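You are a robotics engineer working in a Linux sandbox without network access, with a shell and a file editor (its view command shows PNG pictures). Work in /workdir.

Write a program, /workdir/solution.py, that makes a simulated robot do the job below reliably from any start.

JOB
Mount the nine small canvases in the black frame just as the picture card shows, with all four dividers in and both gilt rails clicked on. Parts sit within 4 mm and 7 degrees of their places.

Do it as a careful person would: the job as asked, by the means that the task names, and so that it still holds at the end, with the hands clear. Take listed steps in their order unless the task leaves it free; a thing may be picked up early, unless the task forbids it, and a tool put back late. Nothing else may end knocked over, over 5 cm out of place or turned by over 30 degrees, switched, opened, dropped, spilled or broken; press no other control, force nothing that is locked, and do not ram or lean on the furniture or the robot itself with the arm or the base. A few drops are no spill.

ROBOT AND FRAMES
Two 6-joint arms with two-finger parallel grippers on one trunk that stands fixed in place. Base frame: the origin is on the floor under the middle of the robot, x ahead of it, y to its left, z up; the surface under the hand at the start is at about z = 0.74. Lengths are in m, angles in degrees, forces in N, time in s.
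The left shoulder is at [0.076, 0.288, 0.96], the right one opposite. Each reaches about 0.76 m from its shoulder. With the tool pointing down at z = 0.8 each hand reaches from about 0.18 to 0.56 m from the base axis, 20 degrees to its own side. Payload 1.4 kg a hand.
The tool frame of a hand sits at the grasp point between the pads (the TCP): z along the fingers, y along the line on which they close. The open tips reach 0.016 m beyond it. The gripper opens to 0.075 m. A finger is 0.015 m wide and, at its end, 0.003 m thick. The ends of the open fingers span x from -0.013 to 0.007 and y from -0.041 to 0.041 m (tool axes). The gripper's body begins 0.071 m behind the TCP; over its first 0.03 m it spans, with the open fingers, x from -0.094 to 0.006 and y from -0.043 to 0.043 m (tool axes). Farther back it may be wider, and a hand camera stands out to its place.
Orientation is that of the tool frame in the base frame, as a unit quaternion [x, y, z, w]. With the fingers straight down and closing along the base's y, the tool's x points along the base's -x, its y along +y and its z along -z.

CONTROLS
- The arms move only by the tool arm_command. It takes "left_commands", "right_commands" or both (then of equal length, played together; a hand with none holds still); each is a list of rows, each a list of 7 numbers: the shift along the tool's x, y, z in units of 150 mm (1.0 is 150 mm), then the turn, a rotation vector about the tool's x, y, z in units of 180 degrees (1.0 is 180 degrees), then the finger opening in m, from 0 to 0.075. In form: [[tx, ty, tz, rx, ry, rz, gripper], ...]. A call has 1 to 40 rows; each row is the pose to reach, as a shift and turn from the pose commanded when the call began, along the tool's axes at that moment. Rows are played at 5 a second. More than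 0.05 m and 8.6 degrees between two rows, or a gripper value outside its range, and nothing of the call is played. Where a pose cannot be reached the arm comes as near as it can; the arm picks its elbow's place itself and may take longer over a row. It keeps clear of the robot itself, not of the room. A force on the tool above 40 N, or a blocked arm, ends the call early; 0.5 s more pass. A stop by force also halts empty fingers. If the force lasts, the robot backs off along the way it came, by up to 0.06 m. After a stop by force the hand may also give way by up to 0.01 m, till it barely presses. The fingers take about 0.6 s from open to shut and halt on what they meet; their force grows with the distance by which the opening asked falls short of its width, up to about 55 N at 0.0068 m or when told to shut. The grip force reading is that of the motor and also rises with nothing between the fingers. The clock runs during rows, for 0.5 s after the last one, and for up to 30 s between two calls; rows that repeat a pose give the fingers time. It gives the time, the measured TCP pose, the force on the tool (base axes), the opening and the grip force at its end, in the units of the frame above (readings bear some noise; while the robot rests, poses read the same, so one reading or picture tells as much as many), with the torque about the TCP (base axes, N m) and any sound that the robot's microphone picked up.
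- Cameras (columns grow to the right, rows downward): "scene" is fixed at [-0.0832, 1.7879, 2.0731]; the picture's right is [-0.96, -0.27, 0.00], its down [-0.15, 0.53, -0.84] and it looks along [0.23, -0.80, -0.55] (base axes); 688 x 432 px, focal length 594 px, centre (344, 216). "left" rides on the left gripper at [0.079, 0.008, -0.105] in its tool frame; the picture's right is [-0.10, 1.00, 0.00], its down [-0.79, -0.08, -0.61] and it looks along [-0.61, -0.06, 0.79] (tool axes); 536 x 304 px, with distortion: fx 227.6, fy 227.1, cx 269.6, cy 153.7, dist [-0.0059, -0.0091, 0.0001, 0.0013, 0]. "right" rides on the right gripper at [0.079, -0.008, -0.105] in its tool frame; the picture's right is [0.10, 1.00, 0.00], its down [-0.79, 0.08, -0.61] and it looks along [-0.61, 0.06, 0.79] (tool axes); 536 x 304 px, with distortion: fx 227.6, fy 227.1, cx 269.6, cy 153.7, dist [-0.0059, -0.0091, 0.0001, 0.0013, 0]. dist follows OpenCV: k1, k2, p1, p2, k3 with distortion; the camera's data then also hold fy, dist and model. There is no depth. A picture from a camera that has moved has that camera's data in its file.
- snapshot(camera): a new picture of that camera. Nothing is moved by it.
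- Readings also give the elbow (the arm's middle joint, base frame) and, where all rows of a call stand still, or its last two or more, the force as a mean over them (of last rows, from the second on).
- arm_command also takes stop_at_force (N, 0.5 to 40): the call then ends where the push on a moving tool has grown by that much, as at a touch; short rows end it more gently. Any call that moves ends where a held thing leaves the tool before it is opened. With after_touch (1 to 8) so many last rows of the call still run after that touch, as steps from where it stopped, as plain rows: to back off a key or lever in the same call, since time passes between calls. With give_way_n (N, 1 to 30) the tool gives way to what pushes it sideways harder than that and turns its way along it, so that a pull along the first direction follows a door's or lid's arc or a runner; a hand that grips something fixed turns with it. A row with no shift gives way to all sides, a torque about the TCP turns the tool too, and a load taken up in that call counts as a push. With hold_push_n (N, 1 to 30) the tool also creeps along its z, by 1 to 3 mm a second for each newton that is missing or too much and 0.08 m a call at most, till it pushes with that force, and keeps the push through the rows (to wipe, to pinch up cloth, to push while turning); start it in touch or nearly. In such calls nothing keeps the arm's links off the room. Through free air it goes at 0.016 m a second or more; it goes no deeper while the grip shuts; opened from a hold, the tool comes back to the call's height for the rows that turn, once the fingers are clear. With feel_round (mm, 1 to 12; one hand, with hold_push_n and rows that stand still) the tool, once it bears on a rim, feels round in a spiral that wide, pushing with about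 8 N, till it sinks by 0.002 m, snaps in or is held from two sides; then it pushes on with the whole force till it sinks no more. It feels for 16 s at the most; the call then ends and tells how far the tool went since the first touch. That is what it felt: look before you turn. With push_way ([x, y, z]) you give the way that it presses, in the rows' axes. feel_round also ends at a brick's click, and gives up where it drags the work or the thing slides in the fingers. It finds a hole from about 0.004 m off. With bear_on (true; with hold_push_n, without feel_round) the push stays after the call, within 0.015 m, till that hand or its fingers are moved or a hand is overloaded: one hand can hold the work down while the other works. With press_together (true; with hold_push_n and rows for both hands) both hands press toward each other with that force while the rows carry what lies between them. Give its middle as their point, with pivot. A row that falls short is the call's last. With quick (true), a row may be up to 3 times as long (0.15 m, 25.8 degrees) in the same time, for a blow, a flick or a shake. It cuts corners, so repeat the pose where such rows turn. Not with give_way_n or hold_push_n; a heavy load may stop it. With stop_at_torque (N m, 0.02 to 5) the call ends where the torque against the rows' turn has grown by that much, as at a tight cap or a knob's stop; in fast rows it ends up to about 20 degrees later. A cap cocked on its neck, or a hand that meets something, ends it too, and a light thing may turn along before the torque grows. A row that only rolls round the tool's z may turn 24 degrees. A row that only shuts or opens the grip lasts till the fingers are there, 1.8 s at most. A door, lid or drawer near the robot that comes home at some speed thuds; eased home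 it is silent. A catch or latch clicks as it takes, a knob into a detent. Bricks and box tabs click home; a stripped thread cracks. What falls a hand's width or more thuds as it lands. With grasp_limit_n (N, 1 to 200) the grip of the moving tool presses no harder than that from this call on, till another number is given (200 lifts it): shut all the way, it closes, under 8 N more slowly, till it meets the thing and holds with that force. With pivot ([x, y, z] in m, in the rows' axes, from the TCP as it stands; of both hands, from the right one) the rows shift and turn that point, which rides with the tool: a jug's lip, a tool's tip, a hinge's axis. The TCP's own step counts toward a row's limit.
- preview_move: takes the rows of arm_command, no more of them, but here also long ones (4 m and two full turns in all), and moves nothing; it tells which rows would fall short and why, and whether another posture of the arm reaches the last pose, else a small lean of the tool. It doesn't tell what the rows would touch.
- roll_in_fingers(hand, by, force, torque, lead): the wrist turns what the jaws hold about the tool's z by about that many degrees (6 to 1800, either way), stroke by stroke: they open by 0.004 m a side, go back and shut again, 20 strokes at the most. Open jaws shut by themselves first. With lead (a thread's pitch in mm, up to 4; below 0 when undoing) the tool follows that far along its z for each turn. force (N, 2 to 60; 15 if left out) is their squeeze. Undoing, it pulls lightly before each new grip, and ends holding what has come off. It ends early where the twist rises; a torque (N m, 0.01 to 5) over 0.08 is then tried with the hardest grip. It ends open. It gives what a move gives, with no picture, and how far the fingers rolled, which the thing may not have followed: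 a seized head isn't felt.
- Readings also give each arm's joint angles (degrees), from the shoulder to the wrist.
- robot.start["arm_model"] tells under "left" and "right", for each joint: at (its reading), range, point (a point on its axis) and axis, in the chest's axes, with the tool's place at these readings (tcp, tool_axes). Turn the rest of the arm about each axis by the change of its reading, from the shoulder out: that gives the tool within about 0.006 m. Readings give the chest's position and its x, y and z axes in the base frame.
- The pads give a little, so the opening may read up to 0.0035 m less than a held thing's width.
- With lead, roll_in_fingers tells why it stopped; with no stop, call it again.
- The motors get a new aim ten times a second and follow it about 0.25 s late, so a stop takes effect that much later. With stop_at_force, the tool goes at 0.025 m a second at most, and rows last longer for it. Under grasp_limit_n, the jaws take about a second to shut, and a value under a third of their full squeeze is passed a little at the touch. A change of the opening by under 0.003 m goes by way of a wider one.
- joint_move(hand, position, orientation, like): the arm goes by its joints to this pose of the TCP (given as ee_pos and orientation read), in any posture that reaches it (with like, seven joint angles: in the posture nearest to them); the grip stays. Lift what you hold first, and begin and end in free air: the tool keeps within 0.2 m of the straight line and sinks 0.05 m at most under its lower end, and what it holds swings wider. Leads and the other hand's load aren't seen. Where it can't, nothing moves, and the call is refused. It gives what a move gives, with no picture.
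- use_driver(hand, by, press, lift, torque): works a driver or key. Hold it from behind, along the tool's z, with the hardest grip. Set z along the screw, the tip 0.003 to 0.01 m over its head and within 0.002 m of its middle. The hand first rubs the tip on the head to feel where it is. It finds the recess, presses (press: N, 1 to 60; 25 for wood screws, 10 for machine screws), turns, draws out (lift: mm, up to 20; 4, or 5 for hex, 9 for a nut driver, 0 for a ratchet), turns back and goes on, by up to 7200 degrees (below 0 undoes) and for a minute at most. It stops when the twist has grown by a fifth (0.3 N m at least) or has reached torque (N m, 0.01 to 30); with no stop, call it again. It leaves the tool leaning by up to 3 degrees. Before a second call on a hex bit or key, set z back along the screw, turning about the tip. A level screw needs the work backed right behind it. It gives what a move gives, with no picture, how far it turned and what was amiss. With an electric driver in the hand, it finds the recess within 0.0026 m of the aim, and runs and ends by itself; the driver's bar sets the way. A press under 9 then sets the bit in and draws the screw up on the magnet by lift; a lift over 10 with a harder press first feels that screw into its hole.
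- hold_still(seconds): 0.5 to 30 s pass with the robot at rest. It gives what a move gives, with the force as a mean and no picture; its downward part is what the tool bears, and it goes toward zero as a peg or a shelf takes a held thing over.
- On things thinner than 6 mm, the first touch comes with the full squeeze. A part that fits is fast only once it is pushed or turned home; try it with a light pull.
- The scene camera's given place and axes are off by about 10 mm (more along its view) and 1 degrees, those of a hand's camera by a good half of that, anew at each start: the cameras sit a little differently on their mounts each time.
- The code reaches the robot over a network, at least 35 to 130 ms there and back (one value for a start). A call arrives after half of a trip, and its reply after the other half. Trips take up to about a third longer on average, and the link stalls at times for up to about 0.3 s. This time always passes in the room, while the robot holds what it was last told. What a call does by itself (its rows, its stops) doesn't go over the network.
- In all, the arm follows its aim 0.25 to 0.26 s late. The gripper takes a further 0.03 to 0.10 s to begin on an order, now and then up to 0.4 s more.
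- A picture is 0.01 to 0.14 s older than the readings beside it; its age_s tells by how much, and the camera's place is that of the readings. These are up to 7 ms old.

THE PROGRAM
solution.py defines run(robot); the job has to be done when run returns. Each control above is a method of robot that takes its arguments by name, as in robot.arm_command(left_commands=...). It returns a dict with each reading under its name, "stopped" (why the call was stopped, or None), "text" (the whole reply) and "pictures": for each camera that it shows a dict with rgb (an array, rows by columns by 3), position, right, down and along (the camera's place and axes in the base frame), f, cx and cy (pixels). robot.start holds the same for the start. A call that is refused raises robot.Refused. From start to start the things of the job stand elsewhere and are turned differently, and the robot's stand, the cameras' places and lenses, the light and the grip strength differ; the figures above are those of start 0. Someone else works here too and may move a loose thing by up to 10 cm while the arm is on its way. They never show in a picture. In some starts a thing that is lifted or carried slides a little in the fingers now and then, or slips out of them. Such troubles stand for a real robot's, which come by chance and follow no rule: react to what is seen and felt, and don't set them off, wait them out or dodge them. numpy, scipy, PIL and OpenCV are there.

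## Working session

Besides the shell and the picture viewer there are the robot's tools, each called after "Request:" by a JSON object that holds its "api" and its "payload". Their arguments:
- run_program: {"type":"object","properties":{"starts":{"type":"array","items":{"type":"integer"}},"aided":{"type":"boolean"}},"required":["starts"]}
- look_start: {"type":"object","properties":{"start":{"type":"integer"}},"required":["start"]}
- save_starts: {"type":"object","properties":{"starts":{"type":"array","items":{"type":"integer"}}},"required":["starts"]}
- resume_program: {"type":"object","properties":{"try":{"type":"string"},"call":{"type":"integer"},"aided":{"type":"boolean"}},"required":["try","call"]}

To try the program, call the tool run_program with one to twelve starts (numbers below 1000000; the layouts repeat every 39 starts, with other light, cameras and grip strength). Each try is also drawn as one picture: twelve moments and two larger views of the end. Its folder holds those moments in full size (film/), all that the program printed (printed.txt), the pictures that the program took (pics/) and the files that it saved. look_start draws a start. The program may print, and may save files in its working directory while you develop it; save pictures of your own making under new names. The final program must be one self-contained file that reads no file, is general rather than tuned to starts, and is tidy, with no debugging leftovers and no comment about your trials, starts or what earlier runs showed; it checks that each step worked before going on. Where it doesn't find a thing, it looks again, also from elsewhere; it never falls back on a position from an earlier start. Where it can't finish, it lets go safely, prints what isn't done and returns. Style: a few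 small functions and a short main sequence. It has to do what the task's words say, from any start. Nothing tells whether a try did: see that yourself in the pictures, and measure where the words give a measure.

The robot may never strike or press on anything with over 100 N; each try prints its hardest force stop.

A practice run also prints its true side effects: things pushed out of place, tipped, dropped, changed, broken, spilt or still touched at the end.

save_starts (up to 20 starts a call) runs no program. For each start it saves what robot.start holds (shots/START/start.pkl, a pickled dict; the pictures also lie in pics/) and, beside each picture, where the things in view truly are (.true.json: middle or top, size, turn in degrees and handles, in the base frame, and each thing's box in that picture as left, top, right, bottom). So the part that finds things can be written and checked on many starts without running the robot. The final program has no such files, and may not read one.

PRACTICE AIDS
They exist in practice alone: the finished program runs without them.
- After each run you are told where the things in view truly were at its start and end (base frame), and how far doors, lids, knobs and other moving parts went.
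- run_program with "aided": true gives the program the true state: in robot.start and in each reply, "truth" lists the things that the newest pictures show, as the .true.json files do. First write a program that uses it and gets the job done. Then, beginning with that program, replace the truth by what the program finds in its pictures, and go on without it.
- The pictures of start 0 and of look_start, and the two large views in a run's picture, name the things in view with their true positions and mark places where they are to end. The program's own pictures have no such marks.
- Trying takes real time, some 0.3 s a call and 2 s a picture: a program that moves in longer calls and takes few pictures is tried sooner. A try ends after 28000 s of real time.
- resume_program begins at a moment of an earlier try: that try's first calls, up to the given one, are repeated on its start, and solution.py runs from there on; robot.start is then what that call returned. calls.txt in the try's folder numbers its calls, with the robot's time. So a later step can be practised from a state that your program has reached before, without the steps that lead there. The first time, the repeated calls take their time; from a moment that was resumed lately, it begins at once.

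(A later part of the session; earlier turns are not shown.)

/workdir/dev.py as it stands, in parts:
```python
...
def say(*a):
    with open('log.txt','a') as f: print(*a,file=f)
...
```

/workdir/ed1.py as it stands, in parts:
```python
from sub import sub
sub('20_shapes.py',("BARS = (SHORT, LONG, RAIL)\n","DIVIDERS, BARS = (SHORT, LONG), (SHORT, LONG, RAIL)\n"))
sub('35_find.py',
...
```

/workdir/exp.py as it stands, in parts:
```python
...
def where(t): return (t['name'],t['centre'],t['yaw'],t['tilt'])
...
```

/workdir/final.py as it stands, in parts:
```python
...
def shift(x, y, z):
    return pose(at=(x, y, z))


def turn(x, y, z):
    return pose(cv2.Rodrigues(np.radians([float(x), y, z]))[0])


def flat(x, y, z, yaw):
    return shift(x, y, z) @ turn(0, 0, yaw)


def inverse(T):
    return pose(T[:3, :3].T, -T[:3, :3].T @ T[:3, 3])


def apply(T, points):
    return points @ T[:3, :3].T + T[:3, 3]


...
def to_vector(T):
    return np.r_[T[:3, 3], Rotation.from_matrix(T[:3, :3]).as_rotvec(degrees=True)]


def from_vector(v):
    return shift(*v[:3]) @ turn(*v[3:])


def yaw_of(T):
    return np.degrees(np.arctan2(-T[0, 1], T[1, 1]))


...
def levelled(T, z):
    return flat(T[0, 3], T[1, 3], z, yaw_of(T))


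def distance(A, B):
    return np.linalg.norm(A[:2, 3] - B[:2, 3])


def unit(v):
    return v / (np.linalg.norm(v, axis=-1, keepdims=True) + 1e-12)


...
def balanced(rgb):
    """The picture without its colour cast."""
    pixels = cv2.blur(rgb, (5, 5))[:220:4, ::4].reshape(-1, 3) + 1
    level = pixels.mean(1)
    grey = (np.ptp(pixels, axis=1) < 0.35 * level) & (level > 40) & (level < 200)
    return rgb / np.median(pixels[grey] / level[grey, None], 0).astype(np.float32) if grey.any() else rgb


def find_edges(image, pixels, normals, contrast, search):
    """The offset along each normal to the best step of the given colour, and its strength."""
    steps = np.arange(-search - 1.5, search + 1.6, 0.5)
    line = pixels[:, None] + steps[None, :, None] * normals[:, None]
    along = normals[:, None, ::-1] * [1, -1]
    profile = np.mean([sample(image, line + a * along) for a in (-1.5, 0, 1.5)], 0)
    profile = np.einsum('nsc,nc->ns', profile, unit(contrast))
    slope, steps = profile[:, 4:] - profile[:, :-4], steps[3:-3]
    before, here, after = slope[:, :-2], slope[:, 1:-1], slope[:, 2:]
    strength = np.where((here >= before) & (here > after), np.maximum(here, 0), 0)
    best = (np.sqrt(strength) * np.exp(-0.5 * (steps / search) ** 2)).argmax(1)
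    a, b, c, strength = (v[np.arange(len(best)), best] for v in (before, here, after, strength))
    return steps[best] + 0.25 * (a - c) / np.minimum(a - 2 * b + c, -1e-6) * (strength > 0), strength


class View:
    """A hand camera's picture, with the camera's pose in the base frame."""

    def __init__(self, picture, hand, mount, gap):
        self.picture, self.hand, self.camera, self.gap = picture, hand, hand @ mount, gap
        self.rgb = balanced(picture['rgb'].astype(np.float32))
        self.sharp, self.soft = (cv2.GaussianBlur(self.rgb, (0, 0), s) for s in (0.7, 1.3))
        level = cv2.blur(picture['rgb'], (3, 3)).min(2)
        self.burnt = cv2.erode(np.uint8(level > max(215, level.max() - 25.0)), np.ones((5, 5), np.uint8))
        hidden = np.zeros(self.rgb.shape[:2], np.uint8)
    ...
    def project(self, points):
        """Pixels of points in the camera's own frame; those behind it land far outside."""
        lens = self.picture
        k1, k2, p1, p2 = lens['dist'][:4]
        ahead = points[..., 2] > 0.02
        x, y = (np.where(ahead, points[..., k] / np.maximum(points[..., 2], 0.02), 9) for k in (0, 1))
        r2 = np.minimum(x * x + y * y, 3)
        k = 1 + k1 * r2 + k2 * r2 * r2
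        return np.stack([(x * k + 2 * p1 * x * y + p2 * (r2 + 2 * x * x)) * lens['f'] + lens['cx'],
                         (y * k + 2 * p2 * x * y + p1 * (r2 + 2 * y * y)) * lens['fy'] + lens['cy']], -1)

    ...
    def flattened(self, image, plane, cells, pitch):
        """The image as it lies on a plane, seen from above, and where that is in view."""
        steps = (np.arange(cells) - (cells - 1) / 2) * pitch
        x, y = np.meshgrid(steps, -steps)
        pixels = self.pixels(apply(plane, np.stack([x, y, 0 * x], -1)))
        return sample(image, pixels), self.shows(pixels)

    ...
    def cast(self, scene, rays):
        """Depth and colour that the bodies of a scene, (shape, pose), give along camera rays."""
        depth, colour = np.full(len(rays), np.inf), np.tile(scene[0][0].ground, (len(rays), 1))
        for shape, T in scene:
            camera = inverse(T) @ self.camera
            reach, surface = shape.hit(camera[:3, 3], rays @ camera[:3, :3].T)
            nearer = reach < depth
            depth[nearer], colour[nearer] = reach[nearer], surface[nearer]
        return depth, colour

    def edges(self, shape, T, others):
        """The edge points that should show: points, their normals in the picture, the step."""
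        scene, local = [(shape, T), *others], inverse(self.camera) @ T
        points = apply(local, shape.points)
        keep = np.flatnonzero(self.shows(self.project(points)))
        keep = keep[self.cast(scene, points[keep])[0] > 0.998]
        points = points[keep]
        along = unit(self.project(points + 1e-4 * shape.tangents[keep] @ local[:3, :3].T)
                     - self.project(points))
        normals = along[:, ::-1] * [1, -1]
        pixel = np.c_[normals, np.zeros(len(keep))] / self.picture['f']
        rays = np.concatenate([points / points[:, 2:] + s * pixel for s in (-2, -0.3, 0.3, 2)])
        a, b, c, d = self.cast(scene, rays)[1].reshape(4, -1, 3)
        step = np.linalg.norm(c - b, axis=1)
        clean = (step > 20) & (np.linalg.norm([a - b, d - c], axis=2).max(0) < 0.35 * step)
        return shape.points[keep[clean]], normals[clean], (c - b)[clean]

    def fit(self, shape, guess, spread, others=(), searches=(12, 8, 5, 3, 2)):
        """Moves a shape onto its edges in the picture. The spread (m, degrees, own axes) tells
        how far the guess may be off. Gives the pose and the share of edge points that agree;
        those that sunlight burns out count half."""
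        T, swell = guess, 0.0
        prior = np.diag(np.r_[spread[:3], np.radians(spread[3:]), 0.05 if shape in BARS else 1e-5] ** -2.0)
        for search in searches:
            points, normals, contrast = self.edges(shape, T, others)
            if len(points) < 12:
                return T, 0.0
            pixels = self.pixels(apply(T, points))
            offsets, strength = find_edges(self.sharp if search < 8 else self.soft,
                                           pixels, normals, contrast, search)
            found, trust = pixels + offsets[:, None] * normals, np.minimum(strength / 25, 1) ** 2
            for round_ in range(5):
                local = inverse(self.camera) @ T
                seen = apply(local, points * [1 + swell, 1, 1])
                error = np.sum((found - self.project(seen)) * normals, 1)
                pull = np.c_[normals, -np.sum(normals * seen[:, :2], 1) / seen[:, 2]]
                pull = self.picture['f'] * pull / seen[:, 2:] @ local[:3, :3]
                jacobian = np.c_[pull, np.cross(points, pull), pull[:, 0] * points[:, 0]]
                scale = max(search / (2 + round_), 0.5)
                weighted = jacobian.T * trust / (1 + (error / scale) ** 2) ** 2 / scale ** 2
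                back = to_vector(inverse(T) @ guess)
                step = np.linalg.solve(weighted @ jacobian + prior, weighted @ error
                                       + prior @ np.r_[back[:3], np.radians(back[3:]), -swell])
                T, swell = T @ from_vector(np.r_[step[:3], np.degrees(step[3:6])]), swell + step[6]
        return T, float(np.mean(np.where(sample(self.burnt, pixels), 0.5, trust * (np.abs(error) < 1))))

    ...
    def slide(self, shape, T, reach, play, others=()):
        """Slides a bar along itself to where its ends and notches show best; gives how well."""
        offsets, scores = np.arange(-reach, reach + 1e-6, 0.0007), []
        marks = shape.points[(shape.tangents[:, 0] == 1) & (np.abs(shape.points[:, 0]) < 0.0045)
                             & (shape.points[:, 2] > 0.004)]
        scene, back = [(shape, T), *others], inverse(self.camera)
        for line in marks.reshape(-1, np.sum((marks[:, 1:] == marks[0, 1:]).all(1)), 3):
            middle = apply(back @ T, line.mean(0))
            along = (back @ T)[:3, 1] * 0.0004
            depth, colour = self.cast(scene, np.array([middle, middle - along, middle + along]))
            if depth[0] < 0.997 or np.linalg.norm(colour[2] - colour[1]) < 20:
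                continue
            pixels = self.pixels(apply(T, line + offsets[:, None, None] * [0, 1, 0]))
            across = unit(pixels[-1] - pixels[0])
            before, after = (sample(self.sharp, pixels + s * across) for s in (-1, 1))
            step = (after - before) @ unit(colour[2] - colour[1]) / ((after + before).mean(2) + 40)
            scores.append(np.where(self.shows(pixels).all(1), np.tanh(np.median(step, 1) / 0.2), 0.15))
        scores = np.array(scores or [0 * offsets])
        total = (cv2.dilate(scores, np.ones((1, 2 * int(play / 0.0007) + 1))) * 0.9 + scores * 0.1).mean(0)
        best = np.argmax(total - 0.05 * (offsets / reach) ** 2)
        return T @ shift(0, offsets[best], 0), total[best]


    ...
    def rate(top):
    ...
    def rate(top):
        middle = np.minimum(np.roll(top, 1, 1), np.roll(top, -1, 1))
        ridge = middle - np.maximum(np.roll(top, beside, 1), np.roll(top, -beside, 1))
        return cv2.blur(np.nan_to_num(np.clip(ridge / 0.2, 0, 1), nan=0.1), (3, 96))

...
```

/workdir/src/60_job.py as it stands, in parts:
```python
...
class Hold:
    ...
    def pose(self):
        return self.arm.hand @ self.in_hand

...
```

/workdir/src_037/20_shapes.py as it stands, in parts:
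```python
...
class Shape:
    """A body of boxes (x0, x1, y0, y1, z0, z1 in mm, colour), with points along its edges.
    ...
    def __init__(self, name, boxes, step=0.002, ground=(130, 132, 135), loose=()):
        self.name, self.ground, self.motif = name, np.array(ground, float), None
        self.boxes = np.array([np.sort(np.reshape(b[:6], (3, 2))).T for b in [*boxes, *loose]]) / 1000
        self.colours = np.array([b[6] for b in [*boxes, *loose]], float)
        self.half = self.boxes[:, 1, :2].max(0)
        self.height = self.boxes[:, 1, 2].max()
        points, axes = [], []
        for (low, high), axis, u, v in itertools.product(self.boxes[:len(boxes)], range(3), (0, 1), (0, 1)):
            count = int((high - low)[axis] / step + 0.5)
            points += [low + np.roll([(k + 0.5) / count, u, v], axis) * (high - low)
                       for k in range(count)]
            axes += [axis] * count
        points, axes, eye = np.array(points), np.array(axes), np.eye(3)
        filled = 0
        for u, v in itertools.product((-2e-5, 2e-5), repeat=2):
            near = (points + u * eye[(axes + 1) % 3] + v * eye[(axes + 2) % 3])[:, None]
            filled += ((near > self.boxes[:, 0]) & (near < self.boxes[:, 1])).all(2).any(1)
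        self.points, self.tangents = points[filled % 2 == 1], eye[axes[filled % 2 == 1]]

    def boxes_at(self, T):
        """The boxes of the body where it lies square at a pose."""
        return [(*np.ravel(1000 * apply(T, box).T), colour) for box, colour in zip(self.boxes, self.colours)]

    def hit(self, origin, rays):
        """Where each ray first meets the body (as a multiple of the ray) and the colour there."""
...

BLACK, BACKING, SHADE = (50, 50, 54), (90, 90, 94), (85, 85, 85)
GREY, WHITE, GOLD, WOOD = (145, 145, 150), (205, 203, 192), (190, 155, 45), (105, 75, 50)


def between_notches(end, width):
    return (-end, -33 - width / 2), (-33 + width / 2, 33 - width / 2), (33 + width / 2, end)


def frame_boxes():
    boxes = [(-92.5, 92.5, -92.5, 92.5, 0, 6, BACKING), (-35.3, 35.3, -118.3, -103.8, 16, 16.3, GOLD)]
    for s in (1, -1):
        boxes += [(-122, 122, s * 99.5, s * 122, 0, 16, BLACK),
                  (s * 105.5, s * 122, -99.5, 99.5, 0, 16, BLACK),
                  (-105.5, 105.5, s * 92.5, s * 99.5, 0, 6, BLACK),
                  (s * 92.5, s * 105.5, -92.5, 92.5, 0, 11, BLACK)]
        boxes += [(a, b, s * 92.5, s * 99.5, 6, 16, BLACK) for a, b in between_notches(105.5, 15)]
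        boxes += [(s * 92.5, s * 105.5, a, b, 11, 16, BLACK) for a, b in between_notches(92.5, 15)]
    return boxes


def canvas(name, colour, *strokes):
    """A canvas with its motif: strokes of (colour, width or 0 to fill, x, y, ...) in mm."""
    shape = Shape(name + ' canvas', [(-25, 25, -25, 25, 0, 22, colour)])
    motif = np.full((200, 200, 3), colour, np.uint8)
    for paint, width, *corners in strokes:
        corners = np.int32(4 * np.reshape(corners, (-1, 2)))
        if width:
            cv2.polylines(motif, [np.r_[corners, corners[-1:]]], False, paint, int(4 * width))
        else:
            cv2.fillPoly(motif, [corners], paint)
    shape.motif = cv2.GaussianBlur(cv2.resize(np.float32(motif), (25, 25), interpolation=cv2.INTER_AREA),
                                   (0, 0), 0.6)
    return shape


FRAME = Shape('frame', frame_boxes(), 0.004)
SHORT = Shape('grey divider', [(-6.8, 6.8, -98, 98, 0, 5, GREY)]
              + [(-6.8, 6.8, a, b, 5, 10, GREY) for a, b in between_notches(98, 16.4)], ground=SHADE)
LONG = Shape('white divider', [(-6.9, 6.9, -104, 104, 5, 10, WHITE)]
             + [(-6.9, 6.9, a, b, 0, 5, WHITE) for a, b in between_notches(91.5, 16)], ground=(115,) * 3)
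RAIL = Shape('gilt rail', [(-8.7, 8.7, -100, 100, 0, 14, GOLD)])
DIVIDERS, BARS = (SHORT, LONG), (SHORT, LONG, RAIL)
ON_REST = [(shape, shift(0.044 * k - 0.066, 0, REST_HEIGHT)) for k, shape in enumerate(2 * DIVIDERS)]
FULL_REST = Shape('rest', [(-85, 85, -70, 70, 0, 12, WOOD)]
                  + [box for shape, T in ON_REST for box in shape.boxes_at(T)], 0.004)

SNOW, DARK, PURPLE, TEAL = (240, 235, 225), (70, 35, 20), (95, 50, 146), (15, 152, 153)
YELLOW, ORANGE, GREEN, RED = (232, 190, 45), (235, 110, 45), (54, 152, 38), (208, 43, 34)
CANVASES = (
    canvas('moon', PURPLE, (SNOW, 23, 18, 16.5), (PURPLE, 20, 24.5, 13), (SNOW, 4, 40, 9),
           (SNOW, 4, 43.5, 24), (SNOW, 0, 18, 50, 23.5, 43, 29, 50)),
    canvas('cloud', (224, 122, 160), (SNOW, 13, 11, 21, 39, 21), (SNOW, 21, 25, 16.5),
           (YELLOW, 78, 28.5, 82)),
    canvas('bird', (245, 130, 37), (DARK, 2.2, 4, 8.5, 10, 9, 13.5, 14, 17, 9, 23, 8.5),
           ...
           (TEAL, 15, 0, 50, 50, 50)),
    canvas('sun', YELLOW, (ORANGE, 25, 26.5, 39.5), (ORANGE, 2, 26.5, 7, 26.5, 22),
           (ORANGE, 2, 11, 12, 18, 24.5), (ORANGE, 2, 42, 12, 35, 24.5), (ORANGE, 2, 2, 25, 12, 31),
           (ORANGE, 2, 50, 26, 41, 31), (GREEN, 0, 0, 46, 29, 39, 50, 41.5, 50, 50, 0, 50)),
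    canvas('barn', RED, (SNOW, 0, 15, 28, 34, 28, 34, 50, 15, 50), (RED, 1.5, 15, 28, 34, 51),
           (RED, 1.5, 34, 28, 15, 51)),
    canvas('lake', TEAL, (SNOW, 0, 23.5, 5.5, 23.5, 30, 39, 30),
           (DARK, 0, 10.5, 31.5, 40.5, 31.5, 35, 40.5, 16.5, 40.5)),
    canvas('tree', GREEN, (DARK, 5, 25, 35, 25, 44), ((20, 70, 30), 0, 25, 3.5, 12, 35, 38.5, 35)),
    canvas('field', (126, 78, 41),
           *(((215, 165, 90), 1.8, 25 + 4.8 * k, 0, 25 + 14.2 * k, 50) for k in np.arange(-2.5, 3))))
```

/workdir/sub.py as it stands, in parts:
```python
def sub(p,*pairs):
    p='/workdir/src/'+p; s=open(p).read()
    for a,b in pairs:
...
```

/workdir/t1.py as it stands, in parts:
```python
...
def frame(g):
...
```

```bash
cd /workdir && rm -rf src_038 && cp -r src src_038 && cat > e.py <<'E'
from sub import sub
sub('20_shapes.py',
("""        self.boxes = np.array([np.sort(np.reshape(b[:6], (3, 2))).T for b in [*boxes, *loose]]) / 1000
        self.colours = np.array([b[6] for b in [*boxes, *loose]], float)
""","""        every = [*boxes, *loose]
        self.boxes = np.array([np.sort(np.reshape(box[:6], (3, 2))).T for box in every]) / 1000
        self.colours = np.array([box[6] for box in every], float)
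"""),
("""        points, axes = [], []
        for (low, high), axis, u, v in itertools.product(self.boxes[:len(boxes)], range(3), (0, 1), (0, 1)):
""","""        self.points, self.tangents = self.edge_points(self.boxes[:len(boxes)], step)

    def edge_points(self, boxes, step):
        \"\"\"Points along those edges of the boxes that are edges of the body, and their ways.\"\"\"
        points, axes = [], []
        for (low, high), axis, u, v in itertools.product(boxes, range(3), (0, 1), (0, 1)):
"""),
("        self.points, self.tangents = points[filled % 2 == 1], eye[axes[filled % 2 == 1]]\n",
 "        return points[filled % 2 == 1], eye[axes[filled % 2 == 1]]\n"),
("""        return [(*np.ravel(1000 * apply(T, box).T), colour) for box, colour in zip(self.boxes, self.colours)]
""","""        return [(*np.ravel(1000 * apply(T, box).T), colour)
                for box, colour in zip(self.boxes, self.colours)]
"""),
("""    boxes = [(-92.5, 92.5, -92.5, 92.5, 0, 6, BACKING), (-35.3, 35.3, -118.3, -103.8, 16, 16.3, GOLD)]
""","""    \"\"\"The backing, the title plate, and the rim with its slots for the dividers.\"\"\"
    boxes = [(-92.5, 92.5, -92.5, 92.5, 0, 6, BACKING),
             (-35.3, 35.3, -118.3, -103.8, 16, 16.3, GOLD)]
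"""),
("""    shape.motif = cv2.GaussianBlur(cv2.resize(np.float32(motif), (25, 25), interpolation=cv2.INTER_AREA),
                                   (0, 0), 0.6)
""","""    small = cv2.resize(np.float32(motif), (25, 25), interpolation=cv2.INTER_AREA)
    shape.motif = cv2.GaussianBlur(small, (0, 0), 0.6)
"""),
("""SHORT = Shape('grey divider', [(-6.8, 6.8, -98, 98, 0, 5, GREY)]
              + [(-6.8, 6.8, a, b, 5, 10, GREY) for a, b in between_notches(98, 16.4)], ground=SHADE)
LONG = Shape('white divider', [(-6.9, 6.9, -104, 104, 5, 10, WHITE)]
             + [(-6.9, 6.9, a, b, 0, 5, WHITE) for a, b in between_notches(91.5, 16)], ground=(115,) * 3)
""","""SHORT = Shape('grey divider', [(-6.8, 6.8, -98, 98, 0, 5, GREY)]
              + [(-6.8, 6.8, a, b, 5, 10, GREY) for a, b in between_notches(98, 16.4)],
              ground=(85, 85, 85))
LONG = Shape('white divider', [(-6.9, 6.9, -104, 104, 5, 10, WHITE)]
             + [(-6.9, 6.9, a, b, 0, 5, WHITE) for a, b in between_notches(91.5, 16)],
             ground=(115, 115, 115))
"""),
("BLACK, BACKING, SHADE = (50, 50, 54), (90, 90, 94), (85, 85, 85)\nGREY, WHITE, GOLD, WOOD = (145, 145, 150), (205, 203, 192), (190, 155, 45), (105, 75, 50)\n",
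 "BLACK, BACKING, GREY = (50, 50, 54), (90, 90, 94), (145, 145, 150)\nWHITE, GOLD, WOOD = (205, 203, 192), (190, 155, 45), (105, 75, 50)\n"),
("""ON_REST = [(shape, shift(0.044 * k - 0.066, 0, REST_HEIGHT)) for k, shape in enumerate(2 * DIVIDERS)]
""","""ON_REST = [(shape, shift(0.044 * k - 0.066, 0, REST_HEIGHT))
           for k, shape in enumerate(2 * DIVIDERS)]
"""),
("""    canvas('sun', YELLOW, (ORANGE, 25, 26.5, 39.5), (ORANGE, 2, 26.5, 7, 26.5, 22),
           (ORANGE, 2, 11, 12, 18, 24.5), (ORANGE, 2, 42, 12, 35, 24.5), (ORANGE, 2, 2, 25, 12, 31),
           (ORANGE, 2, 50, 26, 41, 31), (GREEN, 0, 0, 46, 29, 39, 50, 41.5, 50, 50, 0, 50)),
""","""    canvas('sun', YELLOW, (ORANGE, 25, 26.5, 39.5), (ORANGE, 2, 26.5, 7, 26.5, 22),
           (ORANGE, 2, 11, 12, 18, 24.5), (ORANGE, 2, 42, 12, 35, 24.5),
           (ORANGE, 2, 2, 25, 12, 31), (ORANGE, 2, 50, 26, 41, 31),
           (GREEN, 0, 0, 46, 29, 39, 50, 41.5, 50, 50, 0, 50)),
"""),
("""    canvas('tree', GREEN, (DARK, 5, 25, 35, 25, 44), ((20, 70, 30), 0, 25, 3.5, 12, 35, 38.5, 35)),
    canvas('field', (126, 78, 41),
           *(((215, 165, 90), 1.8, 25 + 4.8 * k, 0, 25 + 14.2 * k, 50) for k in np.arange(-2.5, 3))))
""","""    canvas('tree', GREEN, (DARK, 5, 25, 35, 25, 44), ((20, 70, 30), 0, 25, 3.5, 12, 35, 38.5, 35)),
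    canvas('field', (126, 78, 41), *(((215, 165, 90), 1.8, 25 + 4.8 * k, 0, 25 + 14.2 * k, 50)
                                     for k in np.arange(-2.5, 3))))
"""))
E
python3 e.py
cat > src/30_view.py <<'E'


# ---------------------------------------------------------------- pictures

FINGER_OUTLINE = np.array([(-50.2, 2.3, -35.9), (-7.3, -0.2, 12.4), (4.9, 0.5, 15.9),
                           (6.4, 2.6, 14), (6.1, 7.6, -12.4), (6.4, 23, -50.2),
                           (11.7, 19.8, -60.9)]) / 1000
FINGER_ROOT = np.array([(6, 0, -60), (-60, 0, -60), (6, 0, 15)]) / 1000


def sample(image, pixels):
    rows = pixels.astype(np.float32).reshape(len(pixels), -1, 2)
    values = cv2.remap(image, rows, None, cv2.INTER_LINEAR, borderMode=cv2.BORDER_REPLICATE)
    return values.reshape(pixels.shape[:-1] + image.shape[2:])


def balanced(rgb):
    """The picture without its colour cast."""
    pixels = cv2.blur(rgb, (5, 5))[:220:4, ::4].reshape(-1, 3) + 1
    level = pixels.mean(1)
    grey = (np.ptp(pixels, axis=1) < 0.35 * level) & (level > 40) & (level < 200)
    cast = np.median(pixels[grey] / level[grey, None], 0) if grey.any() else 1
    return rgb / np.float32(cast)


def find_edges(image, pixels, normals, contrast, search):
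    """The offset along each normal to the best step of the given colour, and its strength."""
    steps = np.arange(-search - 1.5, search + 1.6, 0.5)
    line = pixels[:, None] + steps[None, :, None] * normals[:, None]
    along = normals[:, None, ::-1] * [1, -1]
    profile = np.mean([sample(image, line + a * along) for a in (-1.5, 0, 1.5)], 0)
    profile = np.einsum('nsc,nc->ns', profile, unit(contrast))
    slope, steps = profile[:, 4:] - profile[:, :-4], steps[3:-3]
    before, here, after = slope[:, :-2], slope[:, 1:-1], slope[:, 2:]
    strength = np.where((here >= before) & (here > after), np.maximum(here, 0), 0)
    best = (np.sqrt(strength) * np.exp(-0.5 * (steps / search) ** 2)).argmax(1)
    a, b, c, strength = (v[np.arange(len(best)), best] for v in (before, here, after, strength))
    between = 0.25 * (a - c) / np.minimum(a - 2 * b + c, -1e-6) * (strength > 0)
    return steps[best] + between, strength


class View:
    """A hand camera's picture, with the camera's pose in the base frame."""

    def __init__(self, picture, hand, mount, gap):
        self.picture, self.hand, self.camera = picture, hand, hand @ mount
        self.rgb = balanced(picture['rgb'].astype(np.float32))
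        self.sharp, self.soft = (cv2.GaussianBlur(self.rgb, (0, 0), s) for s in (0.7, 1.3))
        level = cv2.blur(picture['rgb'], (3, 3)).min(2)
        glaring = np.uint8(level > max(215, level.max() - 25.0))
        self.burnt = cv2.erode(glaring, np.ones((5, 5), np.uint8))
        hidden = np.zeros(self.rgb.shape[:2], np.uint8)
        hidden[228:, 60:-60] = 1
        for side in (1, -1):
            finger = (np.r_[FINGER_OUTLINE, FINGER_ROOT] + [0, gap / 2, 0]) * [1, side, 1]
            hull = cv2.convexHull(np.int32(self.pixels(apply(hand, finger))))
            cv2.fillConvexPoly(hidden, hull, 1)
        self.clear = 1 - cv2.dilate(hidden, np.ones((9, 9), np.uint8))
        self.clear[:3], self.clear[-3:], self.clear[:, :3], self.clear[:, -3:] = 0, 0, 0, 0

    def project(self, points):
        """Pixels of points in the camera's own frame; those behind it land far outside."""
        lens = self.picture
        k1, k2, p1, p2 = lens['dist'][:4]
        ahead, depth = points[..., 2] > 0.02, np.maximum(points[..., 2], 0.02)
        x, y = (np.where(ahead, points[..., k] / depth, 9) for k in (0, 1))
        r2 = np.minimum(x * x + y * y, 3)
        k = 1 + k1 * r2 + k2 * r2 * r2
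        column = (x * k + 2 * p1 * x * y + p2 * (r2 + 2 * x * x)) * lens['f'] + lens['cx']
        row = (y * k + 2 * p2 * x * y + p1 * (r2 + 2 * y * y)) * lens['fy'] + lens['cy']
        return np.stack([column, row], -1)

    def pixels(self, points):
        return self.project(apply(inverse(self.camera), points))

    def shows(self, pixels):
        return sample(self.clear, pixels) > 0

    def flattened(self, image, plane, cells, pitch):
        """The image as it lies on a plane, seen from above, and where that is in view."""
        steps = (np.arange(cells) - (cells - 1) / 2) * pitch
        x, y = np.meshgrid(steps, -steps)
        pixels = self.pixels(apply(plane, np.stack([x, y, 0 * x], -1)))
        return sample(image, pixels), self.shows(pixels)

    def on_bench(self, column, row):
        """The point of the bench that is seen at a pixel."""
        lens, eye = self.picture, self.camera[:3, 3]
        ray = self.camera[:3, :3] @ [(column - lens['cx']) / lens['f'],
                                     (row - lens['cy']) / lens['fy'], 1]
        return eye + ray * (BENCH - eye[2]) / min(ray[2], -1e-3)

    def cast(self, scene, rays):
        """Depth and colour that the bodies of a scene, (shape, pose), give along camera rays."""
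        depth, colour = np.full(len(rays), np.inf), np.tile(scene[0][0].ground, (len(rays), 1))
        for shape, T in scene:
            camera = inverse(T) @ self.camera
            reach, surface = shape.hit(camera[:3, 3], rays @ camera[:3, :3].T)
            nearer = reach < depth
            depth[nearer], colour[nearer] = reach[nearer], surface[nearer]
        return depth, colour

    def edges(self, shape, T, others):
        """The edge points that should show: points, their normals in the picture, the step."""
        scene, local = [(shape, T), *others], inverse(self.camera) @ T
        points = apply(local, shape.points)
        keep = np.flatnonzero(self.shows(self.project(points)))
        keep = keep[self.cast(scene, points[keep])[0] > 0.998]
        points = points[keep]
        along = unit(self.project(points + 1e-4 * shape.tangents[keep] @ local[:3, :3].T)
                     - self.project(points))
        normals = along[:, ::-1] * [1, -1]
        pixel = np.c_[normals, np.zeros(len(keep))] / self.picture['f']
        rays = np.concatenate([points / points[:, 2:] + s * pixel for s in (-2, -0.3, 0.3, 2)])
        a, b, c, d = self.cast(scene, rays)[1].reshape(4, -1, 3)
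        step = np.linalg.norm(c - b, axis=1)
        clean = (step > 20) & (np.linalg.norm([a - b, d - c], axis=2).max(0) < 0.35 * step)
        return shape.points[keep[clean]], normals[clean], (c - b)[clean]

    def fit(self, shape, guess, spread, others=(), searches=(12, 8, 5, 3, 2)):
        """Moves a shape onto its edges in the picture. The spread (m, degrees, own axes) tells
        how far the guess may be off. Gives the pose and the share of edge points that agree;
        those that sunlight burns out count half."""
        T, swell, most_swell = guess, 0.0, 0.05 if shape in BARS else 1e-5
        prior = np.diag(np.r_[spread[:3], np.radians(spread[3:]), most_swell] ** -2.0)
        for search in searches:
            points, normals, contrast = self.edges(shape, T, others)
            if len(points) < 12:
                return T, 0.0
            pixels = self.pixels(apply(T, points))
            offsets, strength = find_edges(self.sharp if search < 8 else self.soft,
                                           pixels, normals, contrast, search)
            found, trust = pixels + offsets[:, None] * normals, np.minimum(strength / 25, 1) ** 2
            for round_ in range(5):
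                local = inverse(self.camera) @ T
                seen = apply(local, points * [1 + swell, 1, 1])
                error = np.sum((found - self.project(seen)) * normals, 1)
                pull = np.c_[normals, -np.sum(normals * seen[:, :2], 1) / seen[:, 2]]
                pull = self.picture['f'] * pull / seen[:, 2:] @ local[:3, :3]
                jacobian = np.c_[pull, np.cross(points, pull), pull[:, 0] * points[:, 0]]
                scale = max(search / (2 + round_), 0.5)
                weighted = jacobian.T * trust / (1 + (error / scale) ** 2) ** 2 / scale ** 2
                back = to_vector(inverse(T) @ guess)
                step = np.linalg.solve(weighted @ jacobian + prior, weighted @ error
                                       + prior @ np.r_[back[:3], np.radians(back[3:]), -swell])
                T, swell = T @ from_vector(np.r_[step[:3], np.degrees(step[3:6])]), swell + step[6]
        agree = np.where(sample(self.burnt, pixels), 0.5, trust * (np.abs(error) < 1))
        return T, float(agree.mean())

    def seek(self, shape, guess, spread, others, nudges, enough):
        """Fits a shape from a guess and, where that is not good enough, from nudged guesses."""
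        fits = [self.fit(shape, guess, spread, others)]
        if fits[0][1] < enough:
            fits += [self.fit(shape, guess @ nudge, spread, others) for nudge in nudges]
        best = max(fits, key=lambda fit: fit[1])
        return best if best[1] > fits[0][1] + 0.15 else fits[0]

    def slide(self, shape, T, reach, play, others=()):
        """Slides a bar along itself to where its ends and notches show best; gives how well."""
        offsets, scores = np.arange(-reach, reach + 1e-6, 0.0007), []
        marks = shape.points[(shape.tangents[:, 0] == 1) & (np.abs(shape.points[:, 0]) < 0.0045)
                             & (shape.points[:, 2] > 0.004)]
        scene, back = [(shape, T), *others], inverse(self.camera)
        for line in marks.reshape(-1, np.sum((marks[:, 1:] == marks[0, 1:]).all(1)), 3):
            middle = apply(back @ T, line.mean(0))
            along = (back @ T)[:3, 1] * 0.0004
            depth, colour = self.cast(scene, np.array([middle, middle - along, middle + along]))
            if depth[0] < 0.997 or np.linalg.norm(colour[2] - colour[1]) < 20:
                continue
            pixels = self.pixels(apply(T, line + offsets[:, None, None] * [0, 1, 0]))
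            across = unit(pixels[-1] - pixels[0])
            before, after = (sample(self.sharp, pixels + s * across) for s in (-1, 1))
            step = (after - before) @ unit(colour[2] - colour[1]) / ((after + before).mean(2) + 40)
            score = np.tanh(np.median(step, 1) / 0.2)
            scores.append(np.where(self.shows(pixels).all(1), score, 0.15))
        scores = np.array(scores or [0 * offsets])
        nearby = cv2.dilate(scores, np.ones((1, 2 * int(play / 0.0007) + 1)))
        total = (0.9 * nearby + 0.1 * scores).mean(0)
        best = np.argmax(total - 0.05 * (offsets / reach) ** 2)
        return T @ shift(0, offsets[best], 0), total[best]
E
cat > src/35_find.py <<'E'


# ---------------------------------------------------------------- finding things

Sighting = collections.namedtuple('Sighting', 'quality shape pose eye')


def peaks(score, apart, least, most):
    """The highest local maxima as (score, row, column)."""
    highest = cv2.dilate(score, np.ones(apart, np.uint8))
    rows, columns = np.nonzero((score >= highest) & (score > least))
    found = []
    for value, row, column in sorted(zip(score[rows, columns], rows, columns), reverse=True):
        if all(abs(row - r) > apart[0] / 2 or abs(column - c) > apart[1] / 2 for _, r, c in found):
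            found.append((value, row, column))
            if len(found) == most:
                break
    return found


def on_map(plane, cells, pitch, row, column):
    return plane @ shift((column - (cells - 1) / 2) * pitch, ((cells - 1) / 2 - row) * pitch, 0)


def sighted(eye, T, z):
    """The level pose at height z on the line of sight to T."""
    return flat(*(eye + (T[:3, 3] - eye) * (z - eye[2]) / (T[2, 3] - eye[2])), yaw_of(T))


def sweep(view, feature, plane, reach, pitch, yaws, rate, apart):
    """Turns a top view through the yaws and gives the poses that are rated best, best first."""
    cells = int(2 * reach / pitch)
    top, shown = view.flattened(feature, plane, cells, pitch)
    top, found = np.where(shown, top, np.nan).astype(np.float32), []
    for yaw in yaws:
        matrix = cv2.getRotationMatrix2D(((cells - 1) / 2,) * 2, -float(yaw), 1)
        score = rate(cv2.warpAffine(top, matrix, (cells, cells), borderValue=np.nan))
        found += [(value, on_map(plane @ turn(0, 0, yaw), cells, pitch, row, column))
                  for value, row, column in peaks(score, apart, 0.4, 8)]
    return [T for _, T in sorted(found, key=lambda item: -item[0])]


def dark_squares(top):
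    """How much each place of a top view looks like the middle of the frame."""
    total = 0
    for axis, side in itertools.product((0, 1), (1, -1)):
        step = np.roll(top, 2 * side, axis) - np.roll(top, -2 * side, axis)
        step = np.nan_to_num(np.clip(step / 0.5, 0, 1), nan=0.2)
        step = cv2.blur(cv2.dilate(step, np.ones((5, 1) if axis == 0 else (1, 5))),
                        (56, 1) if axis == 0 else (1, 56))
        total = total + np.roll(step, 30 * side, axis) / 4
    return total


def shows_plate(view, frame):
    """Whether the title plate is where this pose of the frame has it."""
    line = np.linspace((-0.03, -0.111, 0.016), (0.03, -0.111, 0.016), 12)
    plate, beside = (view.pixels(apply(frame, line + (x, 0, 0))) for x in (0, 0.07))
    tint = [sample(view.soft, pixels) @ [0.5, 0.5, -1] for pixels in (plate, beside)]
    return np.mean((tint[0] > tint[1] + 15) & view.shows(plate)) > 0.4


def find_frame(view, body, around, slack, last=None):
    """The frame's pose and how well it fits; slack is how far the camera's pose may be off.
    Its title plate tells its quarter turn, or else the pose that it last had."""
    tried, best, spread = [], (None, 0.0), slack * np.array([0.03, 0.03, 0.03, 8, 8, 8])
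    for T in sweep(view, np.log(view.soft.max(2) + 15), flat(*around[:2], BENCH + 0.012, 0),
                   0.4, 0.004, range(0, 90, 4), dark_squares, (15, 15)):
        if len(tried) < 4 and best[1] < 0.6 and all(distance(T, other) > 0.03 for other in tried):
            tried.append(T)
            rough = [view.fit(body, levelled(T, BENCH), spread, (), searches)[0] for searches in
                     ((20, 20, 14, 14, 10, 6, 4), (10, 10, 8, 8, 6, 4), (6, 6, 6, 5, 5, 4))]
            for guess, yaw in itertools.product(rough, (0, 90, 180, 270)):
                seen, quality = view.fit(body, guess @ turn(0, 0, yaw), spread, (), (4, 3, 2))
                upright = (shows_plate(view, seen) if last is None
                           else seen[:3, 0] @ last[:3, 0] > 0.7)
                if quality > best[1] and upright:
                    best = seen, quality
    return best


def support(view, T):
    """The height that a divider lies at: its wooden rest shows beside it."""
    lines = np.array([np.linspace((x, -0.045, 0), (x, 0.045, 0), 12) for x in (-0.022, 0.022)])
    colours = sample(view.soft, view.pixels(apply(levelled(T, BENCH + 0.004), lines)))
    wood = (colours[..., 0] - colours[..., 2] > 0.2 * colours[..., 0] + 3).mean(1)
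    return BENCH + REST_HEIGHT * (wood.max() > 0.6)


def fit_bar(view, shape, guess, reach, others=()):
    """Fits a bar across, then along itself; gives its pose and the share of edges that agree."""
    T, _ = view.fit(shape, guess, (0.01, 0.001, 0.0005, 0.3, 0.3, 4), others, (12, 8, 5, 3))
    T, _ = view.slide(shape, T, reach, 0.0015 if shape is SHORT else 0.0035, others)
    return view.fit(shape, T, (0.003, 0.003, 0.002, 0.3, 0.3, 1), others, (4, 3, 2))


def rate_bar(view, shape, T, sides):
    """A quality from a bar's sides, its ends and notches, and its colour."""
    ends = view.slide(shape, T, 0.003, 0.0015)[1]
    top = np.linspace((0, -0.094, shape.height), (0, 0.094, shape.height), 30)
    line = view.pixels(apply(T, top))
    colours, shown = sample(view.sharp, line), view.shows(line)
    tinted = colours @ [0.5, 0.5, -1] > 0.17 * colours.max(1)
    golden = tinted & (np.abs(colours[:, 1] / (colours[:, 0] + 1) - 0.88) < 0.2)
    right = shown & (golden if shape is RAIL else ~tinted)
    if shape is LONG:
        around, in_view = view.flattened(view.soft.min(2), T, 24, 0.01)
        right &= colours.min(1) > min(1.2 * np.percentile(around[in_view | ~in_view.any()], 60),
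                                      0.9 * around.max())
    if right.sum() < max(15, 0.85 * shown.sum()) or ends < 0.33:
        return 0.0
    return sides * (0.5 + 0.5 * right.mean()) * min(0.6 + 0.6 * ends, 1)


def divider_kind(view, T):
    """Grey or white, from close by: only a grey one has its notches on top, as dark steps."""
    line = view.pixels(apply(T, np.linspace((0, -0.065, 0.01), (0, 0.065, 0.01), 261)))
    level, shown = np.log(sample(view.sharp.mean(2), line) + 10), view.shows(line)
    dips = (np.minimum(level[:-20], level[20:]) - level[10:-10])[shown[:-20] & shown[20:]]
    say('    dip %.2f shown %.2f' % (dips.max(initial=0), shown.mean()))  # DEV
    return SHORT if dips.max(initial=0) > 0.35 else LONG if shown.mean() > 0.8 else None


def find_bars(view, shapes, around, reach, heights):
    """Sightings of the dividers or of the rails near a point. Heights gives what else than the
    bench or the rest a bar may lie on."""
    red, green, blue = view.sharp.transpose(2, 0, 1)
    if RAIL in shapes:
        feature, beside = (2 * green - red - blue) / (view.sharp.mean(2) + 30) * 1.5, 10
    else:
        feature, beside = np.log(view.sharp.min(2) + 15), 6

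    def ridges(top):
        middle = np.minimum(np.roll(top, 1, 1), np.roll(top, -1, 1))
        ridge = middle - np.maximum(np.roll(top, beside, 1), np.roll(top, -beside, 1))
        return cv2.blur(np.nan_to_num(np.clip(ridge / 0.2, 0, 1), nan=0.1), (3, 96))

    tried, found, eye = [], [], view.camera[:3, 3]
    for T in sweep(view, feature, flat(*around[:2], BENCH + 0.018, 0), reach + 0.1, 0.002,
                   range(0, 180, 3), ridges, (61, 11)):
        known = any((abs(inverse(other) @ T)[:2, 3] < (0.02, 0.15)).all() for other in tried)
        if len(tried) < 8 and not known:
            tried.append(T)
            likely = BENCH if RAIL in shapes else support(view, T)
            for z, shape in itertools.product((likely, *heights(T)), shapes):
                guess = sighted(eye, T, z + shape.height) @ shift(0, 0, -shape.height)
                seen, sides = fit_bar(view, shape, guess, 0.06)
                weight = 1.15 if z == likely > BENCH else 1 - 3 * (z - BENCH)
                quality = weight * rate_bar(view, shape, seen, sides)
                found.append(Sighting(quality, shape, seen, eye))
    return found


def find_rest(views, sightings):
    """The pose of the rest with all four dividers on it, from sightings of some, and its fit."""
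    fits, spread = [(None, 0.0)], (0.005, 0.02, 0.002, 0.5, 0.5, 3)
    for seen in [seen for seen in sightings if seen.shape in DIVIDERS][:4]:
        T = sighted(seen.eye, seen.pose, BENCH + REST_HEIGHT)
        T = T @ turn(0, 0, 180 * (T[1, 0] > 0))
        for guess in (T @ inverse(place) for _, place in ON_REST):
            points = apply(guess, FULL_REST.points)
            view = max(views, key=lambda view: view.shows(view.pixels(points)).mean()
                       + 0.5 * unit(view.camera[:3, 3] - guess[:3, 3])[2])
            fits.append(view.fit(FULL_REST, guess, spread, (), (12, 8, 8, 5, 3, 2)))
    return max(fits, key=lambda fit: fit[1])


def match_motif(view, shape, top, slack, scale=1.0):
    """How well a canvas's motif shows on a plane near its origin, and where."""
    cells, pitch, motif = 23 + 2 * slack, 0.002 * scale, shape.motif[1:-1, 1:-1]
    patch, shown = view.flattened(view.sharp, top, 2 * cells, pitch / 2)
    patch = cv2.resize(patch, (cells, cells), interpolation=cv2.INTER_AREA)
    whole = np.full((23, 23), 1 / 23 ** 2, np.float32)
    score = (cv2.matchTemplate(patch, motif, cv2.TM_CCOEFF_NORMED)
             - 4 * (1 - cv2.matchTemplate(patch, motif, cv2.TM_CCORR_NORMED))
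             - 3 * (1 - cv2.matchTemplate(np.float32(shown[::2, ::2]), whole, cv2.TM_CCORR)))
    row, column = np.unravel_index(score.argmax(), score.shape)
    return score[row, column], on_map(top, len(score), pitch, row, column)


def motif_turns(view, shape, T):
    """How well the motif shows on a canvas at a pose, and at its three quarter turns. Where
    sunlight lies on the canvas, the pose's own turn has the benefit of the doubt."""
    top = T @ shift(0, 0, shape.height)
    scores = [match_motif(view, shape, top @ turn(0, 0, 90 * k), 1)[0] for k in range(4)]
    sunlit = np.mean(view.flattened(view.picture['rgb'].max(2), top, 12, 0.004)[0] > 235) > 0.05
    return np.array([max(scores[0], 0.35) if sunlit else scores[0], *scores[1:]])


def find_canvas(view, shape, around, reach, heights):
    """Sightings of a canvas near a point; a patch with just its colour and size is a weak one."""
    plane, cells = flat(*around[:2], BENCH + 0.017, 0), int(2 * reach / 0.005) + 10
    top, shown = view.flattened(view.soft, plane, cells, 0.005)
    tint, wanted = top - top.mean(2, keepdims=True), shape.colours[0] - shape.colours[0].mean()
    vivid = np.ptp(top, axis=2) > 0.25 * top.max(2) + 5
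    alike = np.float32((unit(tint) @ unit(wanted) > 0.93) & vivid & shown)
    share = cv2.blur(alike, (10, 10)) - 0.5 * cv2.blur(alike, (22, 22))
    found, eye, spread = [], view.camera[:3, 3], (0.005, 0.005, 0.002, 0.5, 0.5, 8)
    for likeness, row, column in peaks(share, (11, 11), 0.3, 4):
        patch = on_map(plane, cells, 0.005, row, column)
        found.append(Sighting(0.4 * likeness, shape, levelled(patch, BENCH), eye))
        for z in (BENCH, *heights(patch)):
            T = sighted(eye, patch, z + 0.017) @ shift(0, 0, 0.005)
            matches = [match_motif(view, shape, T @ turn(0, 0, yaw), 9) for yaw in range(0, 360, 8)]
            score, T = max(matches, key=lambda match: match[0])
            if score > 0.25:
                T, edges = view.fit(shape, T @ shift(0, 0, -shape.height), spread, (), (5, 3, 2))
                motif = match_motif(view, shape, T @ shift(0, 0, shape.height), 1)[0]
                quality = max(min(edges + 0.2, motif) * (0.9 + 0.1 * edges),
                              0.6 * edges * (motif > 0.2))
                found.append(Sighting(quality * (1 - z + BENCH), shape, T, eye))
    return found


CARD_SCALE = 1.065
CELLS = [(0.066 * column, -0.066 * row) for row in (-1, 0, 1) for column in (-1, 0, 1)]
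CARD_MARKS = (
    [(x + d, y + d) for x, y in CELLS for d in (-0.017, 0.017)],
    [(x, y) for x in (-0.08, 0, 0.08) for y in (-0.033, 0.033)] + [(-0.13, 0), (0, -0.133)],
    [(x, y) for x in (-0.107, 0.107) for y in (-0.085, 0, 0.085)] + [(0, -0.111)],
    [(x, y) for x in (-0.1, -0.06, 0.06, 0.1) for y in (-0.111, 0.111)])


def on_card(card):
    """The plane of the card's drawing, from the pose of the point under its middle."""
    return card @ shift(0, 0, 0.138) @ turn(60, 0, 0)


def colour_maps(view):
    """Where a picture is coloured, white, golden and black, in the order of the card's marks."""
    top = view.soft.max(2)
    level, vivid = np.median(top[view.clear > 0]), np.ptp(view.soft, axis=2) > 0.35 * top + 5
    kinds = (vivid, ~vivid & (top > level), vivid & (view.soft @ [-1, 2, -1] > 0.2 * top),
             top < 0.55 * level)
    return [cv2.blur(np.float32(kind) - 0.5, (5, 5)) * view.clear for kind in kinds]


def find_card(views):
    """Where the card's drawing stands: coloured tiles, white dividers, gold rails, black frame."""
    marks = [apply(on_card(pose()), CARD_SCALE * np.c_[m, np.zeros(len(m))]) for m in CARD_MARKS]
    layers = [(view, *layer) for view in views for layer in zip(colour_maps(view), marks)]

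    def best(xs, ys, yaws):
        spots = np.array([[(x, y, BENCH)] for x in xs for y in ys])
        scores = [sum(sample(image, view.pixels(spots + apply(turn(0, 0, yaw), points))).sum(1)
                      for view, image, points in layers) for yaw in yaws]
        k, spot = np.unravel_index(np.argmax(scores), np.shape(scores))
        return *spots[spot, 0, :2], yaws[k]

    x, y, yaw = best(np.arange(0.55, 1.0, 0.018), np.arange(-0.35, 0.45, 0.015),
                     np.arange(-120, -59, 10))
    steps = np.arange(-4, 5)
    x, y, yaw = best(x + 0.005 * steps, y + 0.004 * steps, yaw + 2.5 * steps)
    return flat(x, y, BENCH, yaw)


def read_card(views, card):
    """The canvases in the order of the cells, or None where the card is not read surely."""
    tiles = [on_card(card) @ shift(CARD_SCALE * x, CARD_SCALE * y, 0) for x, y in CELLS]
    scores = np.array([[max(match_motif(view, shape, tile, 10, 1.1)[0] for view in views)
                        for shape in CANVASES] for tile in tiles])
    cells, shapes = linear_sum_assignment(scores, maximize=True)
    say('card', scores[cells, shapes], np.sort(scores, 1)[:, -2])  # DEV
    chosen = scores[cells, shapes]
    swaps = chosen[:, None] + chosen - scores[:, shapes] - scores[:, shapes].T
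    sure = (chosen > 0.5).sum() >= 8 and swaps[~np.eye(9, dtype=bool)].min() > 0.15
    return [CANVASES[k] for k in shapes] if sure else None


def find_bench_edge(views):
    """How far ahead the grey bench begins."""
    votes = 0
    for view in views:
        top, shown = view.flattened(view.soft, flat(0.3, 0, BENCH, -90), 120, 0.005)
        level = min(np.median(view.soft.max(2)[view.clear > 0]), 150)
        grey = (np.ptp(top, axis=2) < 0.25 * top.max(2)) & (top.max(2) > 0.5 * level)
        votes = votes + (shown * (grey - 0.3)).sum(1)
    return 0.6 - 0.005 * (np.argmax(np.cumsum(votes)) + 1)


def find_glare(views):
    """The points of the bench that lie in sunlight, where pictures show little."""
    spots = np.array([(x, y, BENCH) for x in np.arange(0.2, 0.7, 0.02)
                      for y in np.arange(-0.6, 0.6, 0.02)])
    patch = spots[:, None] + 0.012 * np.array([(1, 1, 0), (1, -1, 0), (-1, 1, 0), (-1, -1, 0)])
    lit = np.any([sample(view.burnt * view.clear, view.pixels(patch)).all(1) for view in views], 0)
    say('  glare', lit.sum())  # DEV
    return KDTree([(9, 9), *spots[lit, :2]])
E
grep -n "on_plane\|view.gap\|\.gap" src/* dev.py | grep -v "arm.gap\|self.gap" | cut -c1-140
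```

```text
src/50_bench.py:109:            frame, quality = find_frame(view, FRAME, view.on_plane([268, 110], BENCH)[0], 1)
src/50_bench.py:191:        middle = view.on_plane([268, 90], BENCH)[0]
```

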